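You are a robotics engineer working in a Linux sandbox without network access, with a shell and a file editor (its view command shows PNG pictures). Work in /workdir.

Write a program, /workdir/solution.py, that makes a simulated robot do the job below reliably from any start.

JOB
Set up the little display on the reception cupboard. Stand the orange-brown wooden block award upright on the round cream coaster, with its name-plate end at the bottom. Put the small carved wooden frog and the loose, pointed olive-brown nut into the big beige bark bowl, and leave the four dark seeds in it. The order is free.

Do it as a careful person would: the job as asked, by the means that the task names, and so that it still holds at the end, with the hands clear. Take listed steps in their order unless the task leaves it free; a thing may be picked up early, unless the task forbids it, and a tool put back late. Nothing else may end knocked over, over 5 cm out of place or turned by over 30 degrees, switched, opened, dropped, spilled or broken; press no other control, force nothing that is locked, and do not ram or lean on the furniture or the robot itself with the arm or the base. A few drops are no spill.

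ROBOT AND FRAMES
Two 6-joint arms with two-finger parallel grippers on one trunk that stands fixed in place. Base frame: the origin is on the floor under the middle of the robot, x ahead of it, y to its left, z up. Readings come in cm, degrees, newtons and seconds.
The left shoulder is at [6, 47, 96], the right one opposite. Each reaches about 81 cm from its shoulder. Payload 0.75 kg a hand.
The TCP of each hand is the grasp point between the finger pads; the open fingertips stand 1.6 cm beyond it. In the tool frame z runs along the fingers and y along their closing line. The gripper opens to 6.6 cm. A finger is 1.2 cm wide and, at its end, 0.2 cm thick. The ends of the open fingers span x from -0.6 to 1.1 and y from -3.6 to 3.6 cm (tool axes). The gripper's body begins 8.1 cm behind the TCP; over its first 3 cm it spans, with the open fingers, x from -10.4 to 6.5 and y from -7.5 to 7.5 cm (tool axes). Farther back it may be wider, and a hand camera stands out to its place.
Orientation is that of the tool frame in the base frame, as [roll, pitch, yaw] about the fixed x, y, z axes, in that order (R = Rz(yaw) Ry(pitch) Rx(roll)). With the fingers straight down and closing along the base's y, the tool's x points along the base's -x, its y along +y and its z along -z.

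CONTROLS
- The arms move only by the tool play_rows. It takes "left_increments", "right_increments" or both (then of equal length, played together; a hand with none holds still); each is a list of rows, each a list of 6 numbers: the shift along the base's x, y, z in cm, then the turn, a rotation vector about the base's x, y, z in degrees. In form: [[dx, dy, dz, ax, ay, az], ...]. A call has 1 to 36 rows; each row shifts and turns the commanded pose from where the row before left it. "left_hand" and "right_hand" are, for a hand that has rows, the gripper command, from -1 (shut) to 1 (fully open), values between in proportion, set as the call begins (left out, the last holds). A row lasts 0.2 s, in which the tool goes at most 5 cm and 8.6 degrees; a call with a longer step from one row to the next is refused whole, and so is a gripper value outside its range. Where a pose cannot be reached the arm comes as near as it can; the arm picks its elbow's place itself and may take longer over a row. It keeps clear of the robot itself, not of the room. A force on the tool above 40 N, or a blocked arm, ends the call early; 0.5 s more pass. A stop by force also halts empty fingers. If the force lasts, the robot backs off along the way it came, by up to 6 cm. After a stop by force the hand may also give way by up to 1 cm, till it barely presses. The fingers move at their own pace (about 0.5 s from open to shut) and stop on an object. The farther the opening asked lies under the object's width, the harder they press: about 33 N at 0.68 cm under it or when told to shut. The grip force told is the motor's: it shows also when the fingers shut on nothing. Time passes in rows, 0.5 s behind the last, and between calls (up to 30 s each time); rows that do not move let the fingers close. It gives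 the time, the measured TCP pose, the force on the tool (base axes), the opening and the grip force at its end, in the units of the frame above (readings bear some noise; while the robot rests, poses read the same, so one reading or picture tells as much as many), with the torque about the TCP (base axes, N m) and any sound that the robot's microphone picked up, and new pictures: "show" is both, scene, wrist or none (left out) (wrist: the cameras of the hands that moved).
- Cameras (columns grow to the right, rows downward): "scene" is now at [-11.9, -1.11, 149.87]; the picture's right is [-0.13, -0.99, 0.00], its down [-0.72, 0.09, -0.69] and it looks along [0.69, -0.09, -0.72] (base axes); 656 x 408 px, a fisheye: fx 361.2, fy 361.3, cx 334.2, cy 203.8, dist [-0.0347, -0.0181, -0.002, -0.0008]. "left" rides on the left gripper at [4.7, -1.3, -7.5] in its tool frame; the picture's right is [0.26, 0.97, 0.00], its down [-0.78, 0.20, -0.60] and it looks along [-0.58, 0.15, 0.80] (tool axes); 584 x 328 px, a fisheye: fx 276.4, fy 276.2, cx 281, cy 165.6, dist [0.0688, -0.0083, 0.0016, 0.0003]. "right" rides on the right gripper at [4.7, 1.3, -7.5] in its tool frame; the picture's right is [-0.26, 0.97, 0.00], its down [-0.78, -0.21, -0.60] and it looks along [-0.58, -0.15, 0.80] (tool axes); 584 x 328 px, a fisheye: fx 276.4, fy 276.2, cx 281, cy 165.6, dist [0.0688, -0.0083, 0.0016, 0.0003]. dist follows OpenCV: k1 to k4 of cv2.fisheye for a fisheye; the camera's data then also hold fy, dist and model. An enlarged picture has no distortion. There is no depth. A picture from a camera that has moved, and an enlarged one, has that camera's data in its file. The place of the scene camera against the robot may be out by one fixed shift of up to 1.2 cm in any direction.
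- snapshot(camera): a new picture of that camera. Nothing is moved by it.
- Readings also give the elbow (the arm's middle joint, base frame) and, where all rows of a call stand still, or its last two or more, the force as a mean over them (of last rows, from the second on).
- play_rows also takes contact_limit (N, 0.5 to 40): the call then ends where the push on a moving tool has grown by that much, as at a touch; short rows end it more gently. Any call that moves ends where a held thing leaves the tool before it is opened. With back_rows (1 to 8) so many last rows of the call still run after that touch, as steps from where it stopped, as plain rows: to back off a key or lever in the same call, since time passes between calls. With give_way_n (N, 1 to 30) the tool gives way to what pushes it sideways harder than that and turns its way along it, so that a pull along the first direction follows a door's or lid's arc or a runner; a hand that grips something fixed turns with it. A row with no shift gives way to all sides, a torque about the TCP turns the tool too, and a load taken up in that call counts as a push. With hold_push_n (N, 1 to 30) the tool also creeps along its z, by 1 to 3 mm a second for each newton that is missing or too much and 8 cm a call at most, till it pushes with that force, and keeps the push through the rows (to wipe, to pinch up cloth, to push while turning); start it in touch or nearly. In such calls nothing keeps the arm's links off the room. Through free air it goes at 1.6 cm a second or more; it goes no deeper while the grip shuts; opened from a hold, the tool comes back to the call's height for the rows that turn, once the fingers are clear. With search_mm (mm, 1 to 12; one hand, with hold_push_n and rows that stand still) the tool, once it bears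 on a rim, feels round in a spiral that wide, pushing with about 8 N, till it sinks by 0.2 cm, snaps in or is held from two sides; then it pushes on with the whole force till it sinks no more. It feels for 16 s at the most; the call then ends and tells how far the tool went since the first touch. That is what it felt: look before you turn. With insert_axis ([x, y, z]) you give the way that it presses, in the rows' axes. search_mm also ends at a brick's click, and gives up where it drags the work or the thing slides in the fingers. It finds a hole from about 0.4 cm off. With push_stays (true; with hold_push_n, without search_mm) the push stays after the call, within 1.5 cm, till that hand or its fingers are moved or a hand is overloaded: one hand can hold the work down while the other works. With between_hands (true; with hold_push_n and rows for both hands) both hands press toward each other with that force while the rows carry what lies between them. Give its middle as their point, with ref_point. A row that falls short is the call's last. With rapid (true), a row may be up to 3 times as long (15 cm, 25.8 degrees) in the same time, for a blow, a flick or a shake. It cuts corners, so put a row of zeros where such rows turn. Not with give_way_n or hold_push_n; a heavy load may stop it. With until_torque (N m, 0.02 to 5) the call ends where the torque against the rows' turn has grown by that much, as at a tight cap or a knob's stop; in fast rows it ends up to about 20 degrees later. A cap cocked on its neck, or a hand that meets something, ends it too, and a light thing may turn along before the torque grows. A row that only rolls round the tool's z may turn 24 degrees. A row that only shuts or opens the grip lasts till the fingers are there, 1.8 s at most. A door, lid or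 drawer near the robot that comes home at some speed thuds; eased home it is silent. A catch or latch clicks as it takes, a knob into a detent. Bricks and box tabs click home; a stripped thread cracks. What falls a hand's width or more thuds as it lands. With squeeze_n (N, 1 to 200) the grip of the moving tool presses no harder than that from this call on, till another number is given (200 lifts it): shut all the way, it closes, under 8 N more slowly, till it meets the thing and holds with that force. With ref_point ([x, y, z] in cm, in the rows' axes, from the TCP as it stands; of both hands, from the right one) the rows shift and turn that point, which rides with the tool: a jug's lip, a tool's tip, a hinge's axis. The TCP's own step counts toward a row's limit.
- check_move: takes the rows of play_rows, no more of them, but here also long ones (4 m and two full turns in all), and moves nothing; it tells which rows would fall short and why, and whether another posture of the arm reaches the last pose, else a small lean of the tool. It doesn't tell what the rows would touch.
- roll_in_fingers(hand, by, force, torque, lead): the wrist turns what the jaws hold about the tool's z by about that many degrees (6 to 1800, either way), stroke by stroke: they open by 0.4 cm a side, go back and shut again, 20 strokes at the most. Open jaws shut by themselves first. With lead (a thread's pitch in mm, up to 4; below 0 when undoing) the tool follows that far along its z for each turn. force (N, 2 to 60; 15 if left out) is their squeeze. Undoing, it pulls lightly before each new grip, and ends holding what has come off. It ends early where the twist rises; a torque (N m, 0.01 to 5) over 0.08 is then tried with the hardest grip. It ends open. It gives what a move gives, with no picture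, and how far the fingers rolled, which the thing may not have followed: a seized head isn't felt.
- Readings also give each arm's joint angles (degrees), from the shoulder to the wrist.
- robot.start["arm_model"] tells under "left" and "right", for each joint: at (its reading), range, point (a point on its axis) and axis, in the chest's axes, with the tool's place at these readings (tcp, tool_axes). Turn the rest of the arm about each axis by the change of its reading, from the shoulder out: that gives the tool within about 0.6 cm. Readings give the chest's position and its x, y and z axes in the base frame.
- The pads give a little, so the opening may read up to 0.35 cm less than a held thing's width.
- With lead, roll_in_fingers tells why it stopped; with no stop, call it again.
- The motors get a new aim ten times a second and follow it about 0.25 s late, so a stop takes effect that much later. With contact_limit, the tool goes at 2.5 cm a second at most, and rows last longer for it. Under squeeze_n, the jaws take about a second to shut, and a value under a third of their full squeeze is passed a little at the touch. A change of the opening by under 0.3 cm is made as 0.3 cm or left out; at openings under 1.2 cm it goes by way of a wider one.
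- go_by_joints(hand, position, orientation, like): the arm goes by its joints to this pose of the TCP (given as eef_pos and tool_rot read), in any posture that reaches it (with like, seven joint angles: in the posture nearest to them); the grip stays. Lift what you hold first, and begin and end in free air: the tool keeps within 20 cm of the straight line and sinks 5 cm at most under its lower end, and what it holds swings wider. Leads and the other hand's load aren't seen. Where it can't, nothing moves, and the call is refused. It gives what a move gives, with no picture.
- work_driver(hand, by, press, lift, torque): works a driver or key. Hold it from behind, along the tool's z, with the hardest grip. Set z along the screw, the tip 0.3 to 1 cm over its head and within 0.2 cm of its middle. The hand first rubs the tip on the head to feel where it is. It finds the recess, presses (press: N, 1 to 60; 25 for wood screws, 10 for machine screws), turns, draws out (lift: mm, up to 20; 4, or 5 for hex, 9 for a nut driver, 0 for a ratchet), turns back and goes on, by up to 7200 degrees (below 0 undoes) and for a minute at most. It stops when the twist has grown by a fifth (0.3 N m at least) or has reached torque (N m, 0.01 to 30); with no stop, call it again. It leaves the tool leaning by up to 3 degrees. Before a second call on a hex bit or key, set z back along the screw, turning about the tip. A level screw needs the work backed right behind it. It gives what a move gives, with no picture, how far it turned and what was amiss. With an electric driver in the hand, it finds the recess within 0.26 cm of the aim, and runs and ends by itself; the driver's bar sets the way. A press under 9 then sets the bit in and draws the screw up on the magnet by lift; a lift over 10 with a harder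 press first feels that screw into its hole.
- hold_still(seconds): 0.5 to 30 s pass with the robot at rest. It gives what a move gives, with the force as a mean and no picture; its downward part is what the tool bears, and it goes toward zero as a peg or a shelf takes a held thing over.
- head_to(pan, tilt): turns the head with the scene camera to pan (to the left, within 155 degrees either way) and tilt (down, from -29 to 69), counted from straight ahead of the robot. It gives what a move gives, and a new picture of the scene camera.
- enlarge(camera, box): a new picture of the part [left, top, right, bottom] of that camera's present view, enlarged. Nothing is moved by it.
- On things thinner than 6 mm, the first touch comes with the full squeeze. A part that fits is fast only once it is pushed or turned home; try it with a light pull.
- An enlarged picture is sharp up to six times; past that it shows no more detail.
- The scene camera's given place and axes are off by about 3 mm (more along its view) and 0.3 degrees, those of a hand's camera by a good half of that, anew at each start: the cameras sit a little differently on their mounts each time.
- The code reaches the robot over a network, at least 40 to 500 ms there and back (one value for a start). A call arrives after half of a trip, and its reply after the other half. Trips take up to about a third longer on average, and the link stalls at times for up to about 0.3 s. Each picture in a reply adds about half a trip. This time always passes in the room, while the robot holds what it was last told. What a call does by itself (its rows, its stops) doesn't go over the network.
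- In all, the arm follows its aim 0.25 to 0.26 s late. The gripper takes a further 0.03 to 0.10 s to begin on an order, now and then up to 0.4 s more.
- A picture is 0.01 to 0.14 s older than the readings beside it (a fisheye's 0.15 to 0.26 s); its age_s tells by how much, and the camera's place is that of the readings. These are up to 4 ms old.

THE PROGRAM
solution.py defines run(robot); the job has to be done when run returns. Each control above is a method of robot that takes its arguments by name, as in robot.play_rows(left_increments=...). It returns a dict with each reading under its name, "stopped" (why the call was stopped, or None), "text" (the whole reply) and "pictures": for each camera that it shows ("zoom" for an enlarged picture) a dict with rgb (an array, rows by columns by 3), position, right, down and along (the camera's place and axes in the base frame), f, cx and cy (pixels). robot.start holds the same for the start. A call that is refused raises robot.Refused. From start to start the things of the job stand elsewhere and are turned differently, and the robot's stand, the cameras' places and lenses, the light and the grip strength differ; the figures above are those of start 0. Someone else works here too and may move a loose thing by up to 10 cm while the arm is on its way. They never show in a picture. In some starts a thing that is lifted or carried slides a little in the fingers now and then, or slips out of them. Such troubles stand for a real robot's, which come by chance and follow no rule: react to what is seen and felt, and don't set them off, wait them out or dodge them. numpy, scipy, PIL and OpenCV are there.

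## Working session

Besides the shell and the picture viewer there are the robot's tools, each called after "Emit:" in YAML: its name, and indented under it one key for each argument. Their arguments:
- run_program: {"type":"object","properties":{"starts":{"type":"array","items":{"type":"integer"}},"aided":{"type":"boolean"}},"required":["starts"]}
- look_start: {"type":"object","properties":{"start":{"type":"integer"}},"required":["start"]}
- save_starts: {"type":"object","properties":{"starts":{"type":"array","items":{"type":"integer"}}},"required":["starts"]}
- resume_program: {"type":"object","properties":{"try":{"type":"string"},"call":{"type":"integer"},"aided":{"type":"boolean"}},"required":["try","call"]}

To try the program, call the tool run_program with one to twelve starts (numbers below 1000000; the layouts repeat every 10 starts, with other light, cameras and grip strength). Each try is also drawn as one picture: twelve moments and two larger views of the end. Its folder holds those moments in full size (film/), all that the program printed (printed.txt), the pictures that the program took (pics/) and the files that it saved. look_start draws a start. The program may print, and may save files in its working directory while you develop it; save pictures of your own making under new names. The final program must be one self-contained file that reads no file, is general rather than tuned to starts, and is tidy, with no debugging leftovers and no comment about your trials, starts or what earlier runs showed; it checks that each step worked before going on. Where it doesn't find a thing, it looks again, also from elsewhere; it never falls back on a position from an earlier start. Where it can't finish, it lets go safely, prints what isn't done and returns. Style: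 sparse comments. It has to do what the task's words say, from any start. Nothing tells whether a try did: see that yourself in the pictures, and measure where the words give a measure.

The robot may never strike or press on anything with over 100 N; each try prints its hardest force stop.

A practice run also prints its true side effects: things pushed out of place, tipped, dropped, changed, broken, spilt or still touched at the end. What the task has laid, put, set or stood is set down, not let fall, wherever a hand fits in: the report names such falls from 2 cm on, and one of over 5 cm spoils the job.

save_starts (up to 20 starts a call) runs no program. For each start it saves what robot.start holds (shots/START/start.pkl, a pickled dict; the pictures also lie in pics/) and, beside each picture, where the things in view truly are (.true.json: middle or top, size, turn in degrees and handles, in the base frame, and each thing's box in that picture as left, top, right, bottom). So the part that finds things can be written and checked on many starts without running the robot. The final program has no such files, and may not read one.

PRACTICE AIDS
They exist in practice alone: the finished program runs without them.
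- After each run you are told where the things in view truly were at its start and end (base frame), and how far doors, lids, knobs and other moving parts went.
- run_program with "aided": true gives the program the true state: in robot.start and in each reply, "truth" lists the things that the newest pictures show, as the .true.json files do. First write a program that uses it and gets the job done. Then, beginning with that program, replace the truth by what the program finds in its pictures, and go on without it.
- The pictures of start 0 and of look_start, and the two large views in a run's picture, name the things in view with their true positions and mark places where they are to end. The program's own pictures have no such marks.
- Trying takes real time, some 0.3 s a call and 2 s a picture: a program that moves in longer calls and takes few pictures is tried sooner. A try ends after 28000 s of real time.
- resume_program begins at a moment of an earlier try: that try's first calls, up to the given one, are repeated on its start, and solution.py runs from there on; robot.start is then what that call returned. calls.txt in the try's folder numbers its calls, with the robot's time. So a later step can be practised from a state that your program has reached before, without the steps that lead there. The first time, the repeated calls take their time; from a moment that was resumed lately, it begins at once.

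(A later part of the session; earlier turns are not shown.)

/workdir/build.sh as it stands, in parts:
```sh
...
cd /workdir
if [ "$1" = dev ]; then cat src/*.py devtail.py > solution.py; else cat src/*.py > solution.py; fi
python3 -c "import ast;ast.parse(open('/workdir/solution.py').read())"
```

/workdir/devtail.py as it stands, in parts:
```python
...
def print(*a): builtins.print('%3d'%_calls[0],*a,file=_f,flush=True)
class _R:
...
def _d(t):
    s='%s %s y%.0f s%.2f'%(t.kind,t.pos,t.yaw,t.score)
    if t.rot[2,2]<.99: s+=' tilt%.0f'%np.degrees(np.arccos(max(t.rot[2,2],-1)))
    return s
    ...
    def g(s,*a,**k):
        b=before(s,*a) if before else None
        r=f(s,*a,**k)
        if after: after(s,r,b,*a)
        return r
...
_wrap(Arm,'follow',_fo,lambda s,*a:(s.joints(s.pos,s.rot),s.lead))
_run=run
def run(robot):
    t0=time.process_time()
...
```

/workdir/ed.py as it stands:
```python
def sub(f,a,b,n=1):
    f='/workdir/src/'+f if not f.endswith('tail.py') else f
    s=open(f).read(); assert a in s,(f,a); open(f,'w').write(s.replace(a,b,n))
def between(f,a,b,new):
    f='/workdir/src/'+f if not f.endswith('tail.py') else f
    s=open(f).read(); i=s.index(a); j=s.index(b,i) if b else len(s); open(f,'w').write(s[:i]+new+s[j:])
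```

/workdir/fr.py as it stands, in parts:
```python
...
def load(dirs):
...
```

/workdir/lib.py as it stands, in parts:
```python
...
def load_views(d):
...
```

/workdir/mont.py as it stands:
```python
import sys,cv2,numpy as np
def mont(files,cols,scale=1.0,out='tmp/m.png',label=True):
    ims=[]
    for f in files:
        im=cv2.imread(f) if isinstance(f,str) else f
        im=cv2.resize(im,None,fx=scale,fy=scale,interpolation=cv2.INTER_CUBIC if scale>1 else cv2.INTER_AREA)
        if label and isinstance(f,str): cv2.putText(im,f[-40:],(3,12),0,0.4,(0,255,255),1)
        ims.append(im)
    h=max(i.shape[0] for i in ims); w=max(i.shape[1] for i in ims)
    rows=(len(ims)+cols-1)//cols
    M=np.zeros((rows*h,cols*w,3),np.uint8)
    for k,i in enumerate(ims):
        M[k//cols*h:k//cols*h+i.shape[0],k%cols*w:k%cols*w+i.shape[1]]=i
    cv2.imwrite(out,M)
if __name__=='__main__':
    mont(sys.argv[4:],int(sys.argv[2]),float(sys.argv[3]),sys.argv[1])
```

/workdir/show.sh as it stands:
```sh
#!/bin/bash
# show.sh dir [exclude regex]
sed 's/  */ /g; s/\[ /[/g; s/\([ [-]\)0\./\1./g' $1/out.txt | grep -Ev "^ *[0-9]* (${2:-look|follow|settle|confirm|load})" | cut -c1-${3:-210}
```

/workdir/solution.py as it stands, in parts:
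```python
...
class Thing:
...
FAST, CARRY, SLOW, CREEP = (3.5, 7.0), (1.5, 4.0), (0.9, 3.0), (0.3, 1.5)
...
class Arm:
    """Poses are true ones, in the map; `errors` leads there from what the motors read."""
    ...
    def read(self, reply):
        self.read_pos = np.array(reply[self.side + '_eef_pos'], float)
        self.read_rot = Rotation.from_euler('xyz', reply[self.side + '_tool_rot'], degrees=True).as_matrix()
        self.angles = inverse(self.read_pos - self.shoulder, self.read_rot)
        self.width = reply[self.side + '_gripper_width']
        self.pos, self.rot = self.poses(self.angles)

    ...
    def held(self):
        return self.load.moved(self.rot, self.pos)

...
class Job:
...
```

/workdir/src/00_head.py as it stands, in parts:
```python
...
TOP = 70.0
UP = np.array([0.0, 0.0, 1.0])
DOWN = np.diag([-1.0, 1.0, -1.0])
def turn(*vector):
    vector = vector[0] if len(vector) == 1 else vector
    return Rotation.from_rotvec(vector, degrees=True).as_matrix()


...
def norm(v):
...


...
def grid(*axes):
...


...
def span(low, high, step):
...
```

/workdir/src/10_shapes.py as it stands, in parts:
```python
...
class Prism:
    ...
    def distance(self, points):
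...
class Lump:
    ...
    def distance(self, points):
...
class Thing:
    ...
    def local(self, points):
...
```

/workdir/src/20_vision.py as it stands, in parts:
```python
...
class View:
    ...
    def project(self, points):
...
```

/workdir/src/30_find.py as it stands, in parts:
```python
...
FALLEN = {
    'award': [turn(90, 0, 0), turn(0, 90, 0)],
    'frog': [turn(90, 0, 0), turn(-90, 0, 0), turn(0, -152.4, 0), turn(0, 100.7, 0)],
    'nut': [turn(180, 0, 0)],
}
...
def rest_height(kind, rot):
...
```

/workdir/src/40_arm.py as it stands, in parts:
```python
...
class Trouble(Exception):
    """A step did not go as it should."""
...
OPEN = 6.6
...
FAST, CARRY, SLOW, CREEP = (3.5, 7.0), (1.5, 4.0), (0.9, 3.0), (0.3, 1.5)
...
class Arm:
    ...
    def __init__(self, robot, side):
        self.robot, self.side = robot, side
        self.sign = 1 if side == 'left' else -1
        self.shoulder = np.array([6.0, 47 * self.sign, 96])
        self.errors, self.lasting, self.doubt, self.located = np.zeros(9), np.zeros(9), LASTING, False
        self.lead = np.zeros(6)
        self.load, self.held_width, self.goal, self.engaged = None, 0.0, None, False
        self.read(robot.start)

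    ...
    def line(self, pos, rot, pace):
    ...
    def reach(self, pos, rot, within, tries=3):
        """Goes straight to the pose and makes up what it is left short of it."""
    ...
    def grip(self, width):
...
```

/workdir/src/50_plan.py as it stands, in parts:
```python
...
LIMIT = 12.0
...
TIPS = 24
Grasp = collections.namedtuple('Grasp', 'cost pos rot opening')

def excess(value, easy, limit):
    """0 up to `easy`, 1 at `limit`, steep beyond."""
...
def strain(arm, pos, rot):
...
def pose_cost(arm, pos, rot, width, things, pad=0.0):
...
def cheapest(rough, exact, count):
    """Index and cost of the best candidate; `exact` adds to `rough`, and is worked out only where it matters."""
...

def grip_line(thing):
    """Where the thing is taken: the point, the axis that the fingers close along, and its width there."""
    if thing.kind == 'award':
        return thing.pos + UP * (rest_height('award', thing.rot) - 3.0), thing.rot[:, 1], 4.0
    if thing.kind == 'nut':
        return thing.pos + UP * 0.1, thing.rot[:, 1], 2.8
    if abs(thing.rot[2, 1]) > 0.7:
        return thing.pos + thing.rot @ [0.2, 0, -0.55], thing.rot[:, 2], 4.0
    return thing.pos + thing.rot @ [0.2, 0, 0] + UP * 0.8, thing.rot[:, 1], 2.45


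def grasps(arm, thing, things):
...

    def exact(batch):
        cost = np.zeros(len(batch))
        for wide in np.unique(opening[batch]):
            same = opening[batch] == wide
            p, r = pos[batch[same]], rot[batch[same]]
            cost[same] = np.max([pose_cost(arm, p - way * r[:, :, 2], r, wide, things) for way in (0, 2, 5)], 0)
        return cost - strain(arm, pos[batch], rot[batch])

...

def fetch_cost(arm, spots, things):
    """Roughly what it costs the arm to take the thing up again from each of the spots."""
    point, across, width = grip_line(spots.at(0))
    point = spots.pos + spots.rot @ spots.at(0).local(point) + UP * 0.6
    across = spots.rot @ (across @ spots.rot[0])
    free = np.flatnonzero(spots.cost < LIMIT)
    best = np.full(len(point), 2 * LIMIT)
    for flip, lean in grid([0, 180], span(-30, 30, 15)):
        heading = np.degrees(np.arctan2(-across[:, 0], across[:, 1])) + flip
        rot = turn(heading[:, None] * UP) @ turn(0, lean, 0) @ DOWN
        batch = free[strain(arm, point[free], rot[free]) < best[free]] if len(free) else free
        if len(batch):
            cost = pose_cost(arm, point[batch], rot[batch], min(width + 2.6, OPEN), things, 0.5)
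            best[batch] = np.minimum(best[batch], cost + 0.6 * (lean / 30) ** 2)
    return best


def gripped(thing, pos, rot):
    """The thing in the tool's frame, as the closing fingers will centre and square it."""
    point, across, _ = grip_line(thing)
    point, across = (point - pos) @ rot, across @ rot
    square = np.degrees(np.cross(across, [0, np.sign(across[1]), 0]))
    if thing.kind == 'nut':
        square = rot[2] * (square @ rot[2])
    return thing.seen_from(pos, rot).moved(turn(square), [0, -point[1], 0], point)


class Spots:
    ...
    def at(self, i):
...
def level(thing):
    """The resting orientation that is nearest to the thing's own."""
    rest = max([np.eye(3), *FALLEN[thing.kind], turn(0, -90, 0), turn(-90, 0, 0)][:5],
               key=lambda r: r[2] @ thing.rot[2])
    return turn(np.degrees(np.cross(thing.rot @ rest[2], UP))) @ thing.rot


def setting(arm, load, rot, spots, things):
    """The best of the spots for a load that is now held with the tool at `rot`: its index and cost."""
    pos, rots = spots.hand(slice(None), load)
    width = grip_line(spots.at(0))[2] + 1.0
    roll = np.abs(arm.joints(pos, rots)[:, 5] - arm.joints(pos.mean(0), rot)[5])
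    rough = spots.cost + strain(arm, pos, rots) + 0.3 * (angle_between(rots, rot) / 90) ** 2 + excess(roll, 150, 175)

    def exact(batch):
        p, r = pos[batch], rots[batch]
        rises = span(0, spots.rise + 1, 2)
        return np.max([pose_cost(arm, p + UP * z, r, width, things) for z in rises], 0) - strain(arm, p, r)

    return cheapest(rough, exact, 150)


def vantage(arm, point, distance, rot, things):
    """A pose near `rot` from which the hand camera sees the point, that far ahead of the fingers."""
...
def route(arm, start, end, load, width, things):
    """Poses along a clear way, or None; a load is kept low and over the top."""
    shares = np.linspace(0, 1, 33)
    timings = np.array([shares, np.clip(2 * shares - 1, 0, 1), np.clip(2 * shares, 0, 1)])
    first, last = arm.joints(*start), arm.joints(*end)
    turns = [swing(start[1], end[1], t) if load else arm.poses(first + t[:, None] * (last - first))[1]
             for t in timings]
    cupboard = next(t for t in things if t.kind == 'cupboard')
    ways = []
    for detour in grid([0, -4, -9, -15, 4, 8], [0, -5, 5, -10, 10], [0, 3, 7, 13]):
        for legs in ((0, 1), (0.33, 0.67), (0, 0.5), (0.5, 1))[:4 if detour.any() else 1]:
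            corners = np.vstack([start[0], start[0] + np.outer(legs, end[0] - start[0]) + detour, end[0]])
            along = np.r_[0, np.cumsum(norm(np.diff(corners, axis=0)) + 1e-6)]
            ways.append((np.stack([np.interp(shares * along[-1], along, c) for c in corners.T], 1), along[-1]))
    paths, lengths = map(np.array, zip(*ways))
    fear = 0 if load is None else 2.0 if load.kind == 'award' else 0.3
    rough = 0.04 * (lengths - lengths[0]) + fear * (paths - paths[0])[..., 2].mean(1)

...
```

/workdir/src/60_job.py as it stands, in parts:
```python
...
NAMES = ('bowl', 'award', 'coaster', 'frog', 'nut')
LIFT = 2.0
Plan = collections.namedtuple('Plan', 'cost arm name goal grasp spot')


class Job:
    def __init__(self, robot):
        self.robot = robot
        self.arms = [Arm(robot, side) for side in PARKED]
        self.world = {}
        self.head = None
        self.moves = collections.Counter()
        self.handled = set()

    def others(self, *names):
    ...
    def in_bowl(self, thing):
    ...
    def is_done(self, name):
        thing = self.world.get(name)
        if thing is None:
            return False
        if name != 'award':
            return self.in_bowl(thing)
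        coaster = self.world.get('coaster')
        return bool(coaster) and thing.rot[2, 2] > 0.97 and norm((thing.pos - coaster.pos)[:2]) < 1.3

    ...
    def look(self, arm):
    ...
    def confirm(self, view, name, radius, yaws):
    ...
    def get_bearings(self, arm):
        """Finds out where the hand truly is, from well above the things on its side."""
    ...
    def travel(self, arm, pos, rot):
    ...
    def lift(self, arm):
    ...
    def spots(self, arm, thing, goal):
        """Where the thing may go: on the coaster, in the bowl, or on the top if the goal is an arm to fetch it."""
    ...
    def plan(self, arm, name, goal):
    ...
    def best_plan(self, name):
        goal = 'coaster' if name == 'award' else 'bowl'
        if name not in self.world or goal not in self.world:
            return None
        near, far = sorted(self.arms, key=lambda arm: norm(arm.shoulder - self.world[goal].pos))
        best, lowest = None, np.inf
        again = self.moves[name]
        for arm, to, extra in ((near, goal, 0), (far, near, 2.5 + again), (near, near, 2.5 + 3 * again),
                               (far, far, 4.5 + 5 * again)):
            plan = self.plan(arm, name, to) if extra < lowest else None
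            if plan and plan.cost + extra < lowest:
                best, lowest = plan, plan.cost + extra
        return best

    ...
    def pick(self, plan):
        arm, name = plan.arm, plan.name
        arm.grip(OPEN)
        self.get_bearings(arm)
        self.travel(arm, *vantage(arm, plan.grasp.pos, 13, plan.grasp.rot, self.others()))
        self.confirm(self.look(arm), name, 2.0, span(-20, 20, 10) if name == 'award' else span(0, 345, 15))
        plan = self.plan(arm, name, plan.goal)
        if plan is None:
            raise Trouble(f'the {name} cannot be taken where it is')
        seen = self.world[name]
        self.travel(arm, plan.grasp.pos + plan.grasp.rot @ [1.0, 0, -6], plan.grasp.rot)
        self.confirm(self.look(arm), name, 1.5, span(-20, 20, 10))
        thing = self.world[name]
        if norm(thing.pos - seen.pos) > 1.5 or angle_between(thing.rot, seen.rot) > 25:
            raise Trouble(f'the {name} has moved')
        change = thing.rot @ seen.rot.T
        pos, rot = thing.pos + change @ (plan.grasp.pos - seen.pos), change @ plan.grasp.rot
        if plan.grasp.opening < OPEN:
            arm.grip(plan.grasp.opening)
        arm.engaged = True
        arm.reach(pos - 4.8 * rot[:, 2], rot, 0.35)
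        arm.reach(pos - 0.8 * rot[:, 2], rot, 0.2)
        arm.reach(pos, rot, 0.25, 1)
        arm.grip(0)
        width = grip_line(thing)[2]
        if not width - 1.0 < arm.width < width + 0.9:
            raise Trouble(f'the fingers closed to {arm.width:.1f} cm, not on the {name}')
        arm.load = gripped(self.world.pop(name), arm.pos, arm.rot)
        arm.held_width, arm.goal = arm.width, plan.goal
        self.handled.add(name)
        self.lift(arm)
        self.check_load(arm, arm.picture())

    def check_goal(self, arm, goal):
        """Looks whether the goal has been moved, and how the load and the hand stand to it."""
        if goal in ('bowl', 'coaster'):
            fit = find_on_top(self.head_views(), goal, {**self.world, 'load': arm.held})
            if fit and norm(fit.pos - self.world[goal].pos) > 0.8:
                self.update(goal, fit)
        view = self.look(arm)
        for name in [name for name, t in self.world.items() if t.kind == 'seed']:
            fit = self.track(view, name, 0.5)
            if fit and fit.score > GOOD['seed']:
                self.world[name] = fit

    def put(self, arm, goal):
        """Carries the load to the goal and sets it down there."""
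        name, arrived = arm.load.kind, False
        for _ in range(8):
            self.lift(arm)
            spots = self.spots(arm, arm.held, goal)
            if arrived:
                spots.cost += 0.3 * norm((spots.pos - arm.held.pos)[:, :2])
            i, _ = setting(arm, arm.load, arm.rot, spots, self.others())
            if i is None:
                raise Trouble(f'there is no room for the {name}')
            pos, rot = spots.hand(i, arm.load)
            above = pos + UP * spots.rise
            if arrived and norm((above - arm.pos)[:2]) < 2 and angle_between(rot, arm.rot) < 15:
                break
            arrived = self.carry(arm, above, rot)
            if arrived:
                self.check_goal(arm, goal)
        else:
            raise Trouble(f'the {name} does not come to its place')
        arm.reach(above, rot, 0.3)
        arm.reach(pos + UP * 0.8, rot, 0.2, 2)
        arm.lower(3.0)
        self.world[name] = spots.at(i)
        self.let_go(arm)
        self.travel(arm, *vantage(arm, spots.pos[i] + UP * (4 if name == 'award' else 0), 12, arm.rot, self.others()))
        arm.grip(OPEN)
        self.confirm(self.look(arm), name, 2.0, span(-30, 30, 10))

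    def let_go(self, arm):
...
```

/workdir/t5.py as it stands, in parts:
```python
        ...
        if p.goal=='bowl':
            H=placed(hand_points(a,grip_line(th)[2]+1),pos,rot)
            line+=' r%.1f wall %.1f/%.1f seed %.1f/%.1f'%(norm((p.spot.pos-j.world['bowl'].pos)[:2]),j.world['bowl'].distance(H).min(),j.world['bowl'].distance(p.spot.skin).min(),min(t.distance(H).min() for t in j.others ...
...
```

```bash
cd /workdir && grep -H "SLID\|slipped" runs/01[2-4]*/out.txt | sed 's/  */ /g; s/runs.//; s/.out.txt//' | cut -c1-150; python3 - <<E
import pickle,glob
for d in ['012_start0','012_start2','012_start7','013_start0']:
  s,L=pickle.load(open('runs/%s/moves.pkl'%d,'rb'))
  for i,(k,r) in enumerate(L):
    if r['stopped'] and 'held' in r['stopped']:
      h='left' if 'left_increments' in k else 'right'
      for k2,r2 in L[i-3:i+1]: print(d,r2['clock'],len(k2.get(h+'_increments',[])),r2[h+'_eef_pos'],r2[h+'_gripper_width'],r2[h+'_finger_force'],(r2['stopped'] or '')[:18])
E
```

```text
012_start0: 53 the award slipped out of the fingers
012_start2: 58 the award slipped out of the fingers
012_start2:270 the frog slipped out of the fingers
012_start7:151 the frog slipped out of the fingers
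013_start0: 21 SLID award d [ 2.2 -0. 2.9] [ 0. 1.9 -0.3] w 3.94 at [50. 1.8 75.9] sc0.49 true [49.4, 2.1, 76.3] 1
013_start0:219 the frog slipped out of the fingers
013_start15:100 SLID nut d [ 0.2 -0.2 -0.4] [ 7.5 -0.3 7.1] w 2.54 at [44.4 -5. 73.5] sc0.41 true [44.6, -4.9, 73.0] 1
013_start2: 23 SLID nut d [ 0.2 -0. -0.6] [-1.3 -0.2 5.2] w 2.41 at [54.6 21.9 73.5] sc0.92 true [55.4, 22.4, 73.1] 9
014_start23:104 SLID nut d [ 0.2 -0.1 -0.5] [ 4.8 -0.8 5.5] w 2.62 at [40.2 -0. 73.7] sc0.75 true [40.8, -2.1, 73.3] 1
014_start23:141 the frog slipped out of the fingers
014_start25: 19 SLID award d [1.1 0.1 1.7] [0.1 1.8 0.2] w 3.98 at [46.5 4.1 76.4] sc0.71 true [46.3, 3.6, 76.3] 0
014_start25: 22 SLID award d [0.7 0. 1.7] [0. 0.9 0.2] w 3.98 at [43.7 7.7 76.1] sc0.64 true [43.5, 7.4, 76.3] 1
012_start0 100.0 3 [49.85, 2.23, 79.23] 6.6 0.1 
012_start0 101.8 2 [49.93, 2.23, 79.21] 3.94 32.8 
012_start0 103.8 6 [49.51, 2.68, 79.75] 3.94 33.4 
012_start0 107.8 21 [49.47, 9.94, 85.11] 0.0 24.8 stopped in row 8 (
012_start2 111.3 3 [43.22, 3.35, 78.85] 6.58 0.0 
012_start2 112.5 2 [43.22, 3.32, 78.84] 3.97 33.0 
012_start2 114.3 6 [43.11, 3.4, 79.57] 3.97 33.3 
012_start2 119.2 21 [45.01, 16.05, 85.4] 0.0 25.7 stopped in row 12 
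012_start2 519.9 3 [44.21, -35.79, 73.52] 4.99 0.1 
012_start2 521.1 2 [44.27, -35.73, 73.52] 2.29 32.6 
012_start2 522.9 6 [44.44, -35.73, 75.58] 2.29 33.1 
012_start2 527.7 21 [46.15, -32.78, 83.22] 0.0 24.7 stopped in row 8 (
012_start7 286.6 3 [42.09, -33.38, 73.46] 4.99 0.0 
012_start7 287.8 2 [42.06, -33.39, 73.4] 2.29 32.9 
012_start7 289.6 6 [42.13, -33.44, 75.35] 2.29 33.4 
012_start7 295.0 21 [47.65, -29.06, 84.15] 0.0 25.6 stopped in row 10 
013_start0 384.2 3 [43.49, -25.33, 73.11] 5.07 0.1 
013_start0 385.6 2 [43.61, -25.27, 73.12] 2.28 32.9 
013_start0 387.5 6 [43.53, -25.29, 75.15] 2.28 32.8 
013_start0 391.4 7 [46.95, -27.28, 78.69] 0.0 23.0 stopped in row 6 (
```

```bash
cd /workdir && cat > jumps.py <<'E'
import pickle,sys,numpy as np
for d in sys.argv[1:]:
    try: D=pickle.load(open(d+'/views.pkl','rb'))
    except Exception: continue
    last={}; out=[]
    for o in D:
        for k,t in o['truth'].items():
            c=np.array(t['centre'])
            if k in('bowl','coaster','award','frog','nut'):
                if k in last and np.linalg.norm(c-last[k])>1.5: out.append('%d:%s%s'%(o['n'],k[0],np.round(c).astype(int).tolist()))
                if k not in last: out.append('%s%s'%(k[0],np.round(c[:2]).astype(int).tolist()))
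                last[k]=c
    print(d[5:],' '.join(out).replace(', ',','))
E
python3 jumps.py runs/012_start2 runs/013* runs/014*; ./show.sh runs/012_start2 | tail -12
```

```text
013_start0 a[50,2] c[49,26] f[44,-26] b[57,-14] n[57,19] 32:a[44,8,78] 46:a[44,8,76] 70:n[53,39,73] 81:n[53,39,71] 111:a[49,26,78] 123:a[49,26,77] 153:n[44,6,73] 166:n[44,5,71] 192:n[57,-6,80] 203:n[56,-6,72] 224:f[47,-28,72] 248:f[50,-13,81] 260:f[50,-13,74]
013_start15 a[46,3] c[48,24] f[44,-30] b[57,-21] n[54,7] 35:a[47,24,78] 46:a[47,23,77] 69:n[45,-5,73] 83:n[45,-5,71] 109:n[50,-19,80] 120:n[50,-19,72] 146:f[58,-28,82] 157:f[58,-28,74]
013_start2 a[43,4] c[44,27] f[44,-35] b[54,-17] n[56,22] 30:n[48,42,73] 74:a[44,26,78] 84:a[44,27,77] 115:n[40,3,72] 153:n[52,-10,80] 165:n[52,-10,72] 191:f[46,-16,82] 203:f[47,-16,74]
013_start7 a[44,6] c[40,14] f[42,-33] b[54,-17] n[56,7] 29:a[40,14,79] 41:a[40,14,77] 67:n[41,-5,73] 81:n[41,-5,71] 114:n[54,-25,81] 127:n[54,-25,72] 155:f[47,-18,82] 167:f[47,-18,74]
013_start8 a[48,5] c[46,20] f[48,-38] b[57,-21] n[58,10] 32:a[45,20,78] 45:a[46,20,77] 67:n[44,-3,72] 83:n[44,-3,71] 111:n[50,-20,81] 122:n[50,-20,72] 150:f[57,-14,82] 163:f[58,-14,74]
013_start9 a[49,8] c[45,29] f[52,-35] b[61,-17] n[61,12] 34:a[45,29,78] 44:a[45,29,77] 64:n[46,12,73] 75:n[46,12,71] 93:n[46,11,73] 104:n[46,11,71] 124:n[47,2,72] 165:n[60,-10,80] 177:n[60,-10,72] 203:f[54,-17,82] 217:f[53,-17,74]
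014_start20 a[50,2] c[49,26] f[44,-26] b[57,-14] n[57,19] 26:n[51,39,73] 68:a[49,26,78] 111:n[44,5,73] 123:n[44,5,71] 153:n[57,-6,80] 164:n[57,-6,72] 190:f[50,-15,82] 202:f[50,-14,74]
014_start21 a[42,-1] c[38,20] f[44,-35] b[54,-17] n[44,30] 40:a[39,20,79] 51:a[39,20,77] 81:n[41,2,73] 97:n[41,2,71] 126:n[52,-10,80] 137:n[53,-10,72] 164:f[47,-17,82] 176:f[47,-17,74]
014_start22 a[43,4] c[44,27] f[44,-35] b[54,-17] n[56,22] 39:n[42,-3,73] 60:n[54,16,72] 101:a[44,26,78] 112:a[44,27,77] 136:n[42,-4,73] 177:n[52,-24,81] 188:n[52,-25,72] 214:f[47,-17,82] 227:f[47,-17,74]
014_start23 a[42,-2] c[46,27] f[42,-31] b[54,-17] n[49,11] 39:a[46,27,78] 51:a[46,26,77] 73:n[41,-1,72] 113:n[46,-15,80] 124:n[46,-15,72] 146:f[52,-33,71]
014_start24 a[43,-1] c[43,23] f[44,-35] b[54,-17] n[50,14] 22:n[52,11,72] 63:a[44,23,78] 73:a[43,23,77] 95:n[41,-3,72] 136:n[46,-17,80] 146:n[47,-17,72] 170:f[52,-24,82] 181:f[52,-24,74]
014_start25 a[46,3] c[48,24] f[44,-30] b[57,-21] n[54,7] 37:a[47,24,78] 48:a[47,24,77] 69:n[44,-3,72] 81:n[45,-3,71] 109:n[50,-18,81] 120:n[50,-19,72] 146:f[58,-28,82] 157:f[58,-28,74]
014_start26 a[38,2] c[40,21] f[44,-35] b[54,-17] n[52,9] 33:a[40,21,78] 46:a[40,21,77] 68:n[41,-5,72] 79:n[41,-6,71] 109:n[53,-24,81] 120:n[54,-24,72] 146:f[47,-17,82] 158:f[46,-17,74]
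014_start27 a[44,6] c[40,14] f[42,-33] b[54,-17] n[56,7] 29:a[40,14,78] 41:a[40,14,77] 66:n[41,-5,73] 76:n[42,-5,71] 107:n[54,-24,81] 119:n[54,-24,72] 147:f[47,-18,82] 160:f[47,-18,74]
left_elbow: [-.7, 46.89, 
270 the frog slipped out of the fingers
290 SURVEY t=587 frog [42.4 -33.6 71.2] y-115 s0.64 tilt90 seeds 4 [('b', .84), ('c', .11)]
290 PLAN right frog bowl c1.9 g0.2 lean16 tilt0 o6.6 [57.2 -22. 72.4]
301 shut 4.64 hand moved [. . -.]
314 lower [.2 .1 -.1] calls 2 base z 71.96
337 SURVEY t=696 seeds 4 [('b', .85), ('c', .15)]
337 nothing that is left can be found and reached
354 SURVEY t=745 award [50.7 -35. 72. ] y96 s0.58 tilt90 seeds 4 [('b', .84), ('c', .11)]
354 nothing that is left can be found and reached
354 not done: award
354 END clock 745 cpu 151
```

```bash
cd /workdir && python3 - <<'E'
from lib import *
import json
ims=[]
for s in range(20,28):
    d='runs/014_start%d'%s
    vs=[(o,v,W) for o,v,W in load_views(d) if o['tag']=='head']
    o,v,W=vs[-2]
    if 'award' not in W: continue
    u,w=v.project(W['award'].pos).astype(int)
    im=cv2.copyMakeBorder(v.rgb,120,120,120,120,0)[w+20:w+220,u+45:u+195,::-1]
    ims.append(im)
cv2.imwrite('tmp/m.png',np.hstack(ims))
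E
```

```text
(no output)
```

View /workdir/tmp/m.png

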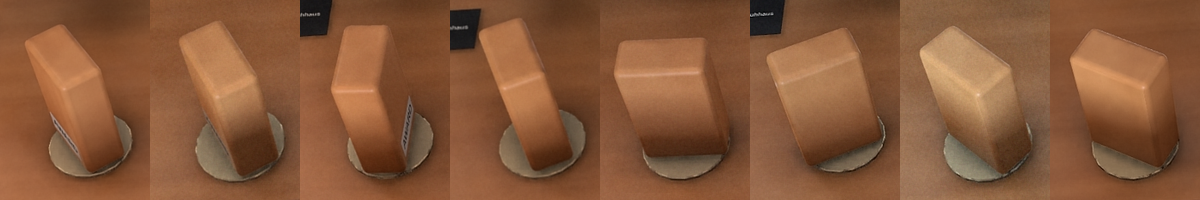

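```bash
cd /workdir && sed 's/  */ /g' runs/014_start22/out.txt | sed -n 1,34p | cut -c1-170; python3 - <<'E'
from lib import *
o,v,W=[x for x in load_views('runs/014_start23') if x[0]['tag']=='head'][1]
im=np.ascontiguousarray(v.rgb[:,:,::-1])
def hit(u,w,z=70):
    d=v.rot@np.r_[(np.array([u,w])-v.centre)/v.focal,1]; return v.pos+d*(z-v.pos[2])/d[2]
print(hit(492,438),hit(403,192),hit(492,433), v.project(hit(492,438)+UP))
cv2.imwrite('tmp/m.png',cv2.resize(im[380:460,440:600],None,fx=5,fy=5,interpolation=cv2.INTER_CUBIC))
E
```

```text
 5 SURVEY t=9 cupboard [34.7 -0. 70. ] y6 s0.92 | bowl [ 53.6 -18.4 73.9] y-0 s0.85 | award [43. 2.9 76.3] y1 s0.86 | coaster [44.3 25.5 70.2] y0 s0.98 | frog [ 44.4 -36.
 5 PLAN left nut right c5.3 g3.0 lean-40 tilt0 o5.4 [41.3 -4.8 71.2]
 7 follow l 3.5 err [-0.1 0.1 -1.3] [ 1.2 1.5 -0. ] dq [ 0. 1.7 -0.3 -0.2 0.5 0.2]
 8 look l sc0.85 n1 d [-0.2 -0.7 -0. ] [-4.2 3.7 4.2] cal [ 1.1 0. -0.2 -5.8 0.2 -1. 0.4 -0.1 0. ]
 10 look l sc0.68 n1 d [ 0.5 -0.7 0.5] [-1.5 -0.4 -0.1] cal [ 1. -0.1 -0.5 -6.2 1.4 -1.2 0.7 -0.3 0. ]
 10 confirm nut [55.7 20.9 71.2] y134 s0.63 ('nut', 0.63) moved [ 0. -0. -0.]
 12 look l sc0.68 n1 d [-0. -0. -0.] [ 0.5 -0.4 -0.7] cal [ 1. -0.1 -0.6 -6. 1.4 -1. 0.7 -0.4 -0. ]
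 12 confirm nut [55.8 20.8 71.2] y143 s0.84 ('nut', 0.84) moved [ 0. -0.1 -0. ]
 18 shut 2.65 hand moved [0.1 0. 0. ]
 20 load nut d [-0.1 -0. -0. ] [ 2.3 -0.4 -0.3] w 2.65 at [55.9 20.6 73.3] sc0.88 true [55.8, 22.2, 73.2] 0
 22 load nut d [-0. -0. 0.] [ 0.4 -1. 0. ] w 2.65 at [54.2 18.1 79.9] sc0.85 true [54.3, 19.6, 80.0] 0
 24 load nut d [-0. 0. -0.] [ 0. -0. 0.] w 2.65 at [51.9 15.4 86.3] sc0.85 true [52.0, 17.0, 86.3] 0
 26 load nut d [ 0. -0. 0.] [ 0.4 -0.3 0.3] w 2.65 at [48.2 9.1 85.8] sc0.86 true [48.4, 10.7, 85.9] 0
 28 load nut d [-0. -0. -0.] [ 0. -0. 0.] w 2.65 at [44.6 2.8 85.8] sc0.82 true [44.9, 4.3, 85.9] 0
 30 load nut d [ 0. -0. 0.] [-0. 0. 0.] w 2.65 at [41.1 -3.6 85.7] sc0.80 true [41.5, -2.0, 85.8] 1
 32 load nut d [-0. 0. -0.] [-0. -0. -0.] w 2.65 at [38.3 -8.3 85.6] sc0.76 true [38.8, -6.8, 85.8] 2
 34 load nut d [-0. -0. -0.] [-0. 0. -0.] w 2.65 at [38.2 -8.7 82.5] sc0.79 true [38.7, -7.2, 82.8] 2
 36 load nut d [-0. 0. -0.] [-0.4 -0.7 -0.5] w 2.65 at [39.8 -6.8 77.5] sc0.81 true [40.2, -5.2, 77.7] 2
 38 load nut d [-0. 0. -0.] [ 0. -0. -0.] w 2.65 at [41.3 -4.7 72.7] sc0.81 true [41.6, -3.1, 72.9] 2
 39 load nut d [0. 0. 0.] [ 0. 0. -0.] w 2.65 at [41.3 -4.7 72.7] sc0.80 true [41.6, -3.1, 72.9] 2
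 39 look l sc0.78 n1 d [0.2 0.1 0.3] [-0.2 -0.4 0.2] cal [ 1.1 -0.3 -0.5 -5.7 1.4 -1.1 0.6 -0.4 -0. ]
 39 there is no room for the nut
 41 load nut d [0. 0. 0.] [-0. -0. -0.] w 2.65 at [37.3 -4.9 73.1] sc0.78 true [37.5, -3.4, 73.0] 4
 43 load nut d [ 0. -0. 0.] [ 0. 0. -0.] w 2.65 at [41.4 -4.6 72.6] sc0.83 true [41.5, -3.1, 72.4] 4
 44 load nut d [0. 0. 0.] [0. 0. 0.] w 2.65 at [41.4 -4.6 72.6] sc0.80 true [41.5, -3.1, 72.4] 4
 44 look l sc0.78 n1 d [-0. -0. 0.1] [-0.2 -0.1 -0. ] cal [ 1.1 -0.3 -0.5 -5.6 1.3 -1.2 0.6 -0.4 -0. ]
 45 there is no room for the nut
 47 load nut d [-0. -0. -0.] [-0. 0. -0.] w 2.65 at [39. -4.8 80.5] sc0.77 true [39.2, -3.2, 80.3] 5
 49 load nut d [-0. 0. -0.] [-0. -0. -0.] w 2.65 at [38.5 -3.3 86.1] sc0.76 true [38.7, -1.8, 85.8] 5
 51 load nut d [0. 0. 0.] [-0.3 -0.5 1.5] w 2.65 at [42.9 3.5 86. ] sc0.80 true [43.0, 5.1, 85.8] 5
 53 load nut d [0. 0. 0.] [ 0. -0.2 0.6] w 2.65 at [47.4 9.9 86. ] sc0.77 true [47.4, 11.6, 85.7] 5
 55 load nut d [-0. 0. 0.] [-0.1 -0.1 0.2] w 2.65 at [50.7 14. 84.5] sc0.77 true [50.6, 15.6, 84.2] 5
 57 load nut d [-0. -0. -0.] [ 0. -0. 0.] w 2.65 at [52.3 14.5 78.3] sc0.80 true [52.1, 16.1, 78.0] 5
 59 load nut d [ 0. -0. 0.] [0. 0. 0.] w 2.65 at [54.3 14.4 72.6] sc0.82 true [54.1, 16.0, 72.2] 5
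[ 39.48 -38.56  70.  ] [ 71.72 -36.9   70.  ] [ 40.02 -38.7   70.  ] [495.58 431.87]
```

View /workdir/tmp/m.png

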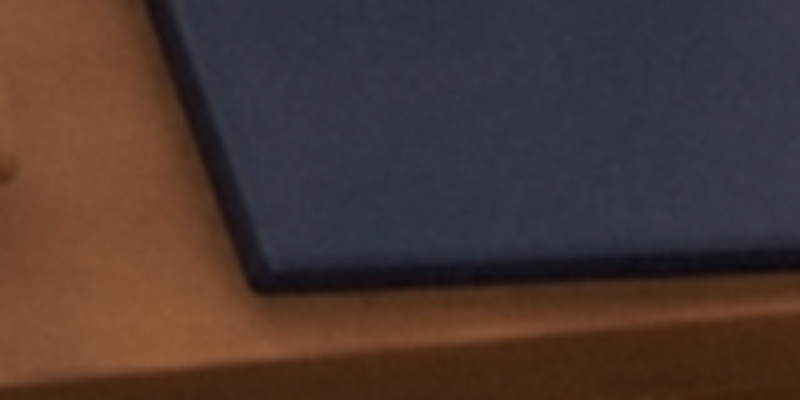

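```bash
cd /workdir && cp -r src tmp/src_v2 && cat ed.py && python3 - <<'E'
from ed import *
between('50_plan.py','def grip_line(thing):','def fetch_cost(','''def pinches(thing):
    """Where the thing may be taken, best first."""
    pos, rot = thing.pos, thing.rot
    if thing.kind == 'award':
        return [Pinch(0, pos + 3.25 * rot[:, 2], rot[:, 1], 4.0)]
    if thing.kind == 'nut':
        return [Pinch(0, pos + UP * 0.1, rot[:, 1], 2.8)]
    if abs(rot[2, 1]) > 0.7:
        return [Pinch(cost, pos + rot @ [x, 0, z], rot @ turn(0, slant, 0)[:, 2], width) for cost, x, z, slant, width in
                ((0, 0.2, -0.4, 0, 4.2), (0.8, -1.4, -0.8, -10, 3.6), (1.0, 2.15, 1.25, -45, 2.7))]
    return [Pinch(0.5 * abs(along) + 0.6 * up, pos + rot @ [0.2, 0, 0] + along * np.cross(rot[:, 1], UP)
                  + UP * (up - 0.2), rot[:, 1], 2.45) for along, up in grid([0, -1.7, 1.7], [0, 1])]


def pinch_at(thing, rot):
    return max(pinches(thing), key=lambda pinch: abs(pinch.across @ rot[:, 1]))


def downward(heading, lean, tilt):
    return Rotation.from_euler('ZYX', np.stack([heading, lean, tilt], 1), degrees=True).as_matrix() @ DOWN


def grasps(arm, thing, things):
    """The best grasp for each way round and each lean of the hand, cheapest first."""
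    extra, point, across, width = map(np.array, zip(*pinches(thing)))
    index, flip, lean, tilt, skew, spare = grid(range(len(extra)), [0, 180], span(-40, 40, 8), span(-18, 18, 6),
                                                span(-24, 24, 12) if thing.kind == 'nut' else [0], [2.6, 1.5]).T
    extra, point, across, width = (a[index.astype(int)] for a in (extra, point, across, width))
    rot = downward(np.degrees(np.arctan2(-across[:, 0], across[:, 1])) + flip + skew, lean, tilt)
    opening = np.minimum(width + spare + np.abs(skew) / 40, OPEN)
    lowest = point[:, 2] + 1.6 * rot[:, 2, 2] - np.abs(rot[:, 2, 0]) * 0.6 - np.abs(rot[:, 2, 1]) * (opening / 2 + 0.2)
    back = np.maximum(thing.pos[2] - rest_height(thing.kind, thing.rot) + 0.4 - lowest, 0) / -rot[:, 2, 2]
    pos = point - back[:, None] * rot[:, :, 2]
    rough = (extra + strain(arm, pos, rot) + 0.6 * (lean / 30) ** 2 + (tilt / 10) ** 2 + (skew / 20) ** 2
             + 0.6 * (spare < 2) + excess(back, 0.8, 1.35))

    def exact(batch):
        cost = np.zeros(len(batch))
        for wide in np.unique(opening[batch]):
            same = opening[batch] == wide
            p, r = pos[batch[same]], rot[batch[same]]
            cost[same] = np.max([pose_cost(arm, p - way * r[:, :, 2], r, wide, things) for way in (0, 2, 5)], 0)
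        return cost - strain(arm, pos[batch], rot[batch])

    found = []
    for group in np.unique(flip + lean):
        i, cost = cheapest(np.where(flip + lean == group, rough, LIMIT), exact, 24)
        if i is not None:
            found.append(Grasp(cost, pos[i], rot[i], opening[i], width[i]))
    return sorted(found, key=lambda g: g.cost)


def shove(arm, thing, things):
    """Start, end and orientation of the shut fingers that push a hemmed-in thing into the open."""
    heading, lean, tilt, sense = grid(span(0, 350, 10), span(-32, 32, 8), span(-16, 16, 8), [1, -1]).T
    rot, way = downward(heading, lean, tilt), sense[:, None] * turn(heading[:, None] * UP)[:, :, 1]
    behind = ((thing.pos - thing.skin) @ way.T).max(0) + 1.5
    start = np.r_[thing.pos[:2], TOP + 1.2] - 1.6 * rot[:, :, 2] - behind[:, None] * way
    end, goal = start + 6.5 * way, thing.pos + 5 * way
    cupboard = next(t for t in things if t.kind == 'cupboard')
    rough = (0.6 * (lean / 30) ** 2 + (tilt / 10) ** 2 + excess(np.abs(cupboard.local(goal)[:, 0] - 15), 5, 10)
             + sum(2 * excess(t.distance(goal), 7, 1.5) for t in things if t.kind != 'seed'))

    def exact(batch):
        a, b, r = start[batch], end[batch], rot[batch]
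        return np.max([pose_cost(arm, p, r, 0, things) for p in (a - 5 * r[:, :, 2], a, (a + b) / 2, b)], 0)

    i, _ = cheapest(rough, exact, 100)
    if i is None:
        raise Trouble(f'the {thing.kind} can neither be taken nor pushed free')
    return start[i], end[i], rot[i]


''')
sub('50_plan.py',"Grasp = collections.namedtuple('Grasp', 'cost pos rot opening')","Pinch = collections.namedtuple('Pinch', 'cost point across width')\nGrasp = collections.namedtuple('Grasp', 'cost pos rot opening width')")
sub('50_plan.py',"point, across, width = grip_line(spots.at(0))\n","_, point, across, width = pinches(spots.at(0))[0]\n")
sub('50_plan.py',"point, across, _ = grip_line(thing)","_, point, across, _ = pinch_at(thing, rot)")
sub('50_plan.py',"grip_line(spots.at(0))[2] + 1.0","pinch_at(spots.at(0), rots[0]).width + 1.0")
sub('50_plan.py',"""    rest = max([np.eye(3), *FALLEN[thing.kind], turn(0, -90, 0), turn(-90, 0, 0)][:5],
               key=lambda r: r[2] @ thing.rot[2])
""","""    rest = max([np.eye(3), *FALLEN[thing.kind]], key=lambda r: r[2] @ thing.rot[2])
""")
between('50_plan.py','''    ways = []
    for detour''','''    def exact(batch):
        way, timing''','''    bends = [start[0] + np.outer(legs, end[0] - start[0]) + detour
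             for detour in grid([0, -4, -9, -15, 4, 8], [0, -5, 5, -10, 10], [0, 3, 7, 13])
             for legs in ((0, 1), (0.33, 0.67), (0, 0.5), (0.5, 1))[:4 if detour.any() else 1]]
    if load and end[0][2] > start[0][2] + 2:
        bends += [(low, [*low[:2], end[0][2]]) for low in start[0] + grid(span(0, 15, 3), span(-12, 12, 3), [0.5])]
    ways = []
    for bend in bends:
        corners = np.vstack([start[0], *bend, end[0]])
        along = np.r_[0, np.cumsum(norm(np.diff(corners, axis=0)) + 1e-6)]
        ways.append((np.stack([np.interp(shares * along[-1], along, c) for c in corners.T], 1), along[-1]))
    paths, lengths = map(np.array, zip(*ways))
    rough = 0.04 * lengths
    if load:
        harm = (2.0 if load.kind == 'award' else 0.2) + np.clip(2 - cupboard.local(paths)[..., 0] / 8, 0, 1)
        rough += (harm * (paths[..., 2] - min(start[0][2], end[0][2]))).mean(1) * lengths / 25
    rough -= rough.min()

''')
sub('50_plan.py','a load is kept low and over the top.','a load is kept low, most of all near the edge of the top.')
sub('60_job.py',"""        width = grip_line(thing)[2]
        if not width - 1.0 < arm.width < width + 0.9:""","""        if abs(arm.width - plan.grasp.width) > 1.0:""")
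sub('60_job.py',"        self.handled = set()\n","        self.handled, self.unsettled = set(), set()\n")
sub('60_job.py',"        if thing is None:\n            return False","        if thing is None or name in self.unsettled:\n            return False")
sub('60_job.py',"        self.handled.add(name)\n","        self.handled.add(name)\n        self.unsettled.add(name)\n")
sub('60_job.py',"        self.world[name] = spots.at(i)\n","        self.world[name] = spots.at(i)\n        self.unsettled.discard(name)\n")
sub('60_job.py',"""        for _ in range(8):
            self.lift(arm)
""","""        for _ in range(8):
            self.lift(arm)
            if arm.load.pos[2] - arm.held_depth > SLIDE[name] and not arrived and not self.in_bowl(arm.held):
                goal = arm
""")
sub('60_job.py',"arm.held_width, arm.goal = arm.width, plan.goal","arm.held_width, arm.held_depth, arm.goal = arm.width, arm.load.pos[2], plan.goal")
sub('40_arm.py',"self.load, self.held_width, self.goal, self.engaged = None, 0.0, None, False","self.load, self.goal, self.engaged = None, None, False\n        self.held_width = self.held_depth = 0.0")
sub('60_job.py',"LIFT = 2.0\n","LIFT = 2.0\n# A load that has slid this far out of the fingers is set down and taken anew.\nSLIDE = {'award': 2.8, 'frog': 1.5, 'nut': 1.2}\n")
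sub('60_job.py',"""        if name not in self.world or goal not in self.world:
            return None
""","""        if name not in self.world or goal not in self.world or (name == 'award' and self.world[name].rot[2, 2] < 0.9):
            return None
""")
sub('60_job.py',"""    def check_goal(self""","""    def push_free(self):
        \"\"\"Pushes the frog or the nut away from what leaves the fingers no room.\"\"\"
        hemmed = [t for t in self.others() if t.kind in ('frog', 'nut') and not self.in_bowl(t)]
        if not hemmed or 'bowl' not in self.world:
            raise Trouble('nothing that is left can be found and reached')
        thing = hemmed[self.moves['push'] % len(hemmed)]
        self.moves['push'] += 1
        arm, name = min(self.arms, key=lambda arm: norm(arm.shoulder - thing.pos)), thing.kind
        rot = shove(arm, thing, self.others(name))[2]
        self.get_bearings(arm)
        self.travel(arm, *vantage(arm, thing.pos, 13, rot, self.others()))
        self.confirm(self.look(arm), name, 2.0, span(-20, 20, 10))
        start, end, rot = shove(arm, self.world[name], self.others(name))
        arm.grip(0)
        self.travel(arm, start - 5 * rot[:, 2], rot)
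        arm.engaged = True
        arm.reach(start, rot, 0.3)
        del self.world[name]
        arm.line(end, rot, SLOW)
        arm.line(end + 0.15 * (start - end), rot, SLOW)
        self.let_go(arm)
        arm.grip(OPEN)

    def check_goal(self""")
sub('60_job.py',"""        if plan is None:
            raise Trouble('nothing that is left can be found and reached')
        self.pick(plan)
        self.put(plan.arm, plan.goal)
        self.moves[plan.name] += 1
        return True
""","""        if plan is None:
            self.push_free()
        else:
            self.pick(plan)
            self.put(plan.arm, plan.goal)
            self.moves[plan.name] += 1
        return True
""")
E
sed -i 's/grip_line(th)\[2\]/g.width/g' t5.py; grep -n "grip_line" -r src *.py; (time python3 t5.py) 2>&1 | cut -c1-200
```

```text
def sub(f,a,b,n=1):
    f='/workdir/src/'+f if not f.endswith('tail.py') else f
    s=open(f).read(); assert a in s,(f,a); open(f,'w').write(s.replace(a,b,n))
def between(f,a,b,new):
    f='/workdir/src/'+f if not f.endswith('tail.py') else f
    s=open(f).read(); i=s.index(a); j=s.index(b,i) if b else len(s); open(f,'w').write(s[:i]+new+s[j:])
solution.py:846:def grip_line(thing):
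solution.py:859:    point, across, width = grip_line(thing)
solution.py:893:    point, across, width = grip_line(spots.at(0))
solution.py:910:    point, across, _ = grip_line(thing)
solution.py:947:    width = grip_line(spots.at(0))[2] + 1.0
solution.py:1315:        width = grip_line(thing)[2]
10
  l award->coaster c2.3 g2.2 lean -8 tilt-12 o6.6 d58.1 -> [49. 26.] d46.9 yaw12 det 0 0 0 -0 -0 1s
  r frog->bowl c2.0 g0.5 lean  0 tilt  6 o5.1 d41.4 -> [ 51. -14.] d55.6 yaw48 r6.5 wall 1.2/0.7 seed 0.7/-0.1 det 0 0 5 0 0 9s
11
  r frog->bowl c1.2 g0.0 lean  0 tilt  0 o5.1 d40.3 -> [ 47. -17.] d50.7 yaw48 r6.5 wall 0.3/1.6 seed 0.5/0.3 det 0 0 12 0 0 7s
12
  l nut->left c4.6 g3.3 lean 24 tilt -5 o5.7 d47.2 -> [46. 41.] d37.3 yaw66 det 0 0 0 0 0 16s
  r frog->bowl c1.3 g0.0 lean  0 tilt  0 o5.1 d40.3 -> [ 47. -17.] d50.6 yaw48 r6.5 wall 1.2/0.7 seed 0.8/-0.0 det 0 0 11 -0 0 9s
13
  r frog->bowl c1.5 g0.0 lean -8 tilt  0 o5.1 d37.9 -> [ 47. -17.] d49.5 yaw12 r6.5 wall 0.3/1.4 seed 0.5/0.2 det 0 0 17 -0 0 11s
14
  r frog->bowl c1.3 g0.0 lean  0 tilt  0 o5.1 d40.3 -> [ 47. -17.] d50.6 yaw48 r6.5 wall 1.2/0.7 seed 0.8/-0.0 det 0 0 11 -0 0 9s
15
  r frog->bowl c4.8 g3.8 lean-32 tilt  5 o4.0 d37.1 -> [ 59. -28.] d48.0 yaw21 r7.0 wall 0.6/0.5 seed 0.2/0.7 det 0 0 21 0 0 8s
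16
  r frog->bowl c1.3 g0.0 lean  0 tilt  0 o5.1 d40.3 -> [ 47. -17.] d50.6 yaw48 r6.5 wall 1.2/0.7 seed 0.8/-0.0 det 0 0 11 -0 0 9s
17
  l nut->right c4.6 g4.1 lean-32 tilt  5 o6.0 d52.8 -> [41. -5.] d52.9 yaw14 det 0 1 3 0 0 9s
  r frog->bowl c2.5 g0.0 lean  8 tilt -0 o5.1 d41.2 -> [ 54. -24.] d52.3 yaw96 r6.5 wall 0.6/0.2 seed 0.4/0.1 det -0 0 14 0 0 7s
18
  l nut->right c2.6 g1.9 lean-32 tilt  0 o5.7 d56.8 -> [44. -6.] d55.0 yaw48 det 1 1 0 0 0 2s
  r frog->bowl c1.3 g0.0 lean  0 tilt  0 o5.1 d42.7 -> [ 57. -27.] d54.8 yaw48 r6.5 wall 1.2/0.7 seed 0.7/-0.0 det 0 0 7 0 0 6s
19
  l nut->right c2.9 g1.3 lean-32 tilt  0 o5.7 d55.2 -> [47.  3.] d55.5 yaw52 det -0 2 0 0 0 1s
  r frog->bowl c1.6 g0.0 lean  0 tilt  0 o5.1 d47.1 -> [ 54. -17.] d56.5 yaw48 r6.5 wall 1.2/0.7 seed 0.7/-0.0 det 0 0 11 0 -0 8s

real	3m37.155s
user	3m33.780s
sys	0m0.977s
```

```bash
cd /workdir && cat build.sh && python3 - <<'E'
from ed import *
sub('devtail.py',"_run=run\n","""MODE=''
_init=Job.__init__
def _in(s,robot):
    _init(s,robot); s._rng=np.random.default_rng(int(abs(robot.start['left_contact_force'][0]*1000+robot.start['right_contact_force'][1]*77))); s._dropped=set(); _T['job']=None; del _T['job']
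    if robot.start['clock']>1 and 'nut' in _T and _T['nut']['centre'][2]>72:
        t=_T['nut']; s.world['nut']=Thing('nut',t['centre'],turn(0,0,t['yaw']+90))
    Arm._job=s
Job.__init__=_in
_fol=Arm.follow
def _follow(a,pos,rot,pace):
    j=Arm._job
    if MODE=='drop' and pace is CARRY and a.goal=='bowl' and a.load.kind not in j._dropped:
        r=norm((a.held.pos-j.world['bowl'].pos)[:2])
        if a.held.pos[2]>77 and r<j._rng.uniform(13,19):
            j._dropped.add(a.load.kind); print('DEV DROP',a.load.kind,a.held.pos,'r %.1f'%r)
            a.robot.play_rows(**{a.side+'_increments':[[0]*6]*2,a.side+'_hand':0.4}); a.grip(0)
    return _fol(a,pos,rot,pace)
Arm.follow=_follow
_sh=shove
def shove(arm,t,things):
    r=_sh(arm,t,things); print('SHOVE',_d(t),'from',r[0],'to',r[1],'z',r[2][:,2]); return r
_run=run
""")
E
./build.sh dev; python3 -c "import ast;ast.parse(open('solution.py').read())"; wc -l solution.py
```

```text
#!/bin/bash
cd /workdir
if [ "$1" = dev ]; then cat src/*.py devtail.py > solution.py; else cat src/*.py > solution.py; fi
python3 -c "import ast;ast.parse(open('/workdir/solution.py').read())"
1596 solution.py
```

Emit:
resume_program:
  try: "014_start23"
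  call: 144
  aided: true

```text
start 23: the program ran to its end; ended at 532 s after 126 calls; force stops 1, the hardest at 40 N; side effects: none; picture: runs/015_start23/film.png
truly, at the start (base frame, cm): gum block award middle [42.5, -2.2, 76.2], turned 29.0 degrees; coaster middle [45.9, 26.7, 70.2], turned -127.0 degrees; wooden frog middle [41.7, -31.3, 72.5], turned -94.0 degrees; paperbark bowl middle [53.6, -17.3, 73.9], turned -135.0 degrees; bunya nut middle [48.9, 11.3, 71.2], turned -77.0 degrees; black bean seed middle [50.5, -14.1, 72.5], turned 75.0 degrees; black bean seed middle [50.4, -20.5, 72.5], turned -135.0 degrees; black bean seed middle [56.8, -14.2, 72.5], turned 5.0 degrees; black bean seed middle [56.8, -20.5, 72.5], turned -65.0 degrees
truly, at the end (base frame, cm): gum block award middle [45.0, 26.3, 76.7], turned 27.0 degrees; coaster middle [46.0, 26.5, 70.2], turned -127.0 degrees; wooden frog middle [56.4, -24.0, 72.4], turned -153.0 degrees; paperbark bowl middle [53.7, -17.3, 73.9], turned -135.0 degrees; bunya nut middle [46.6, -15.0, 72.4], turned -98.0 degrees
truly, parts that move: map cupboard door turns from 0 (shut) to 100 (open) degrees: 0 at the start, 0 to 0 on the way, 0 at the end; leaflet cupboard door turns from 0 (shut) to 100 (open) degrees: 0 at the start, 0 to 0 on the way, 0 at the end; screen standby key slides from 0 (shut) to 3 (open) mm: -0 at the start, -0 to -0 on the way, -0 at the end; screen next key slides from 0 (shut) to 3 (open) mm: -0 at the start, -0 to -0 on the way, -0 at the end
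```

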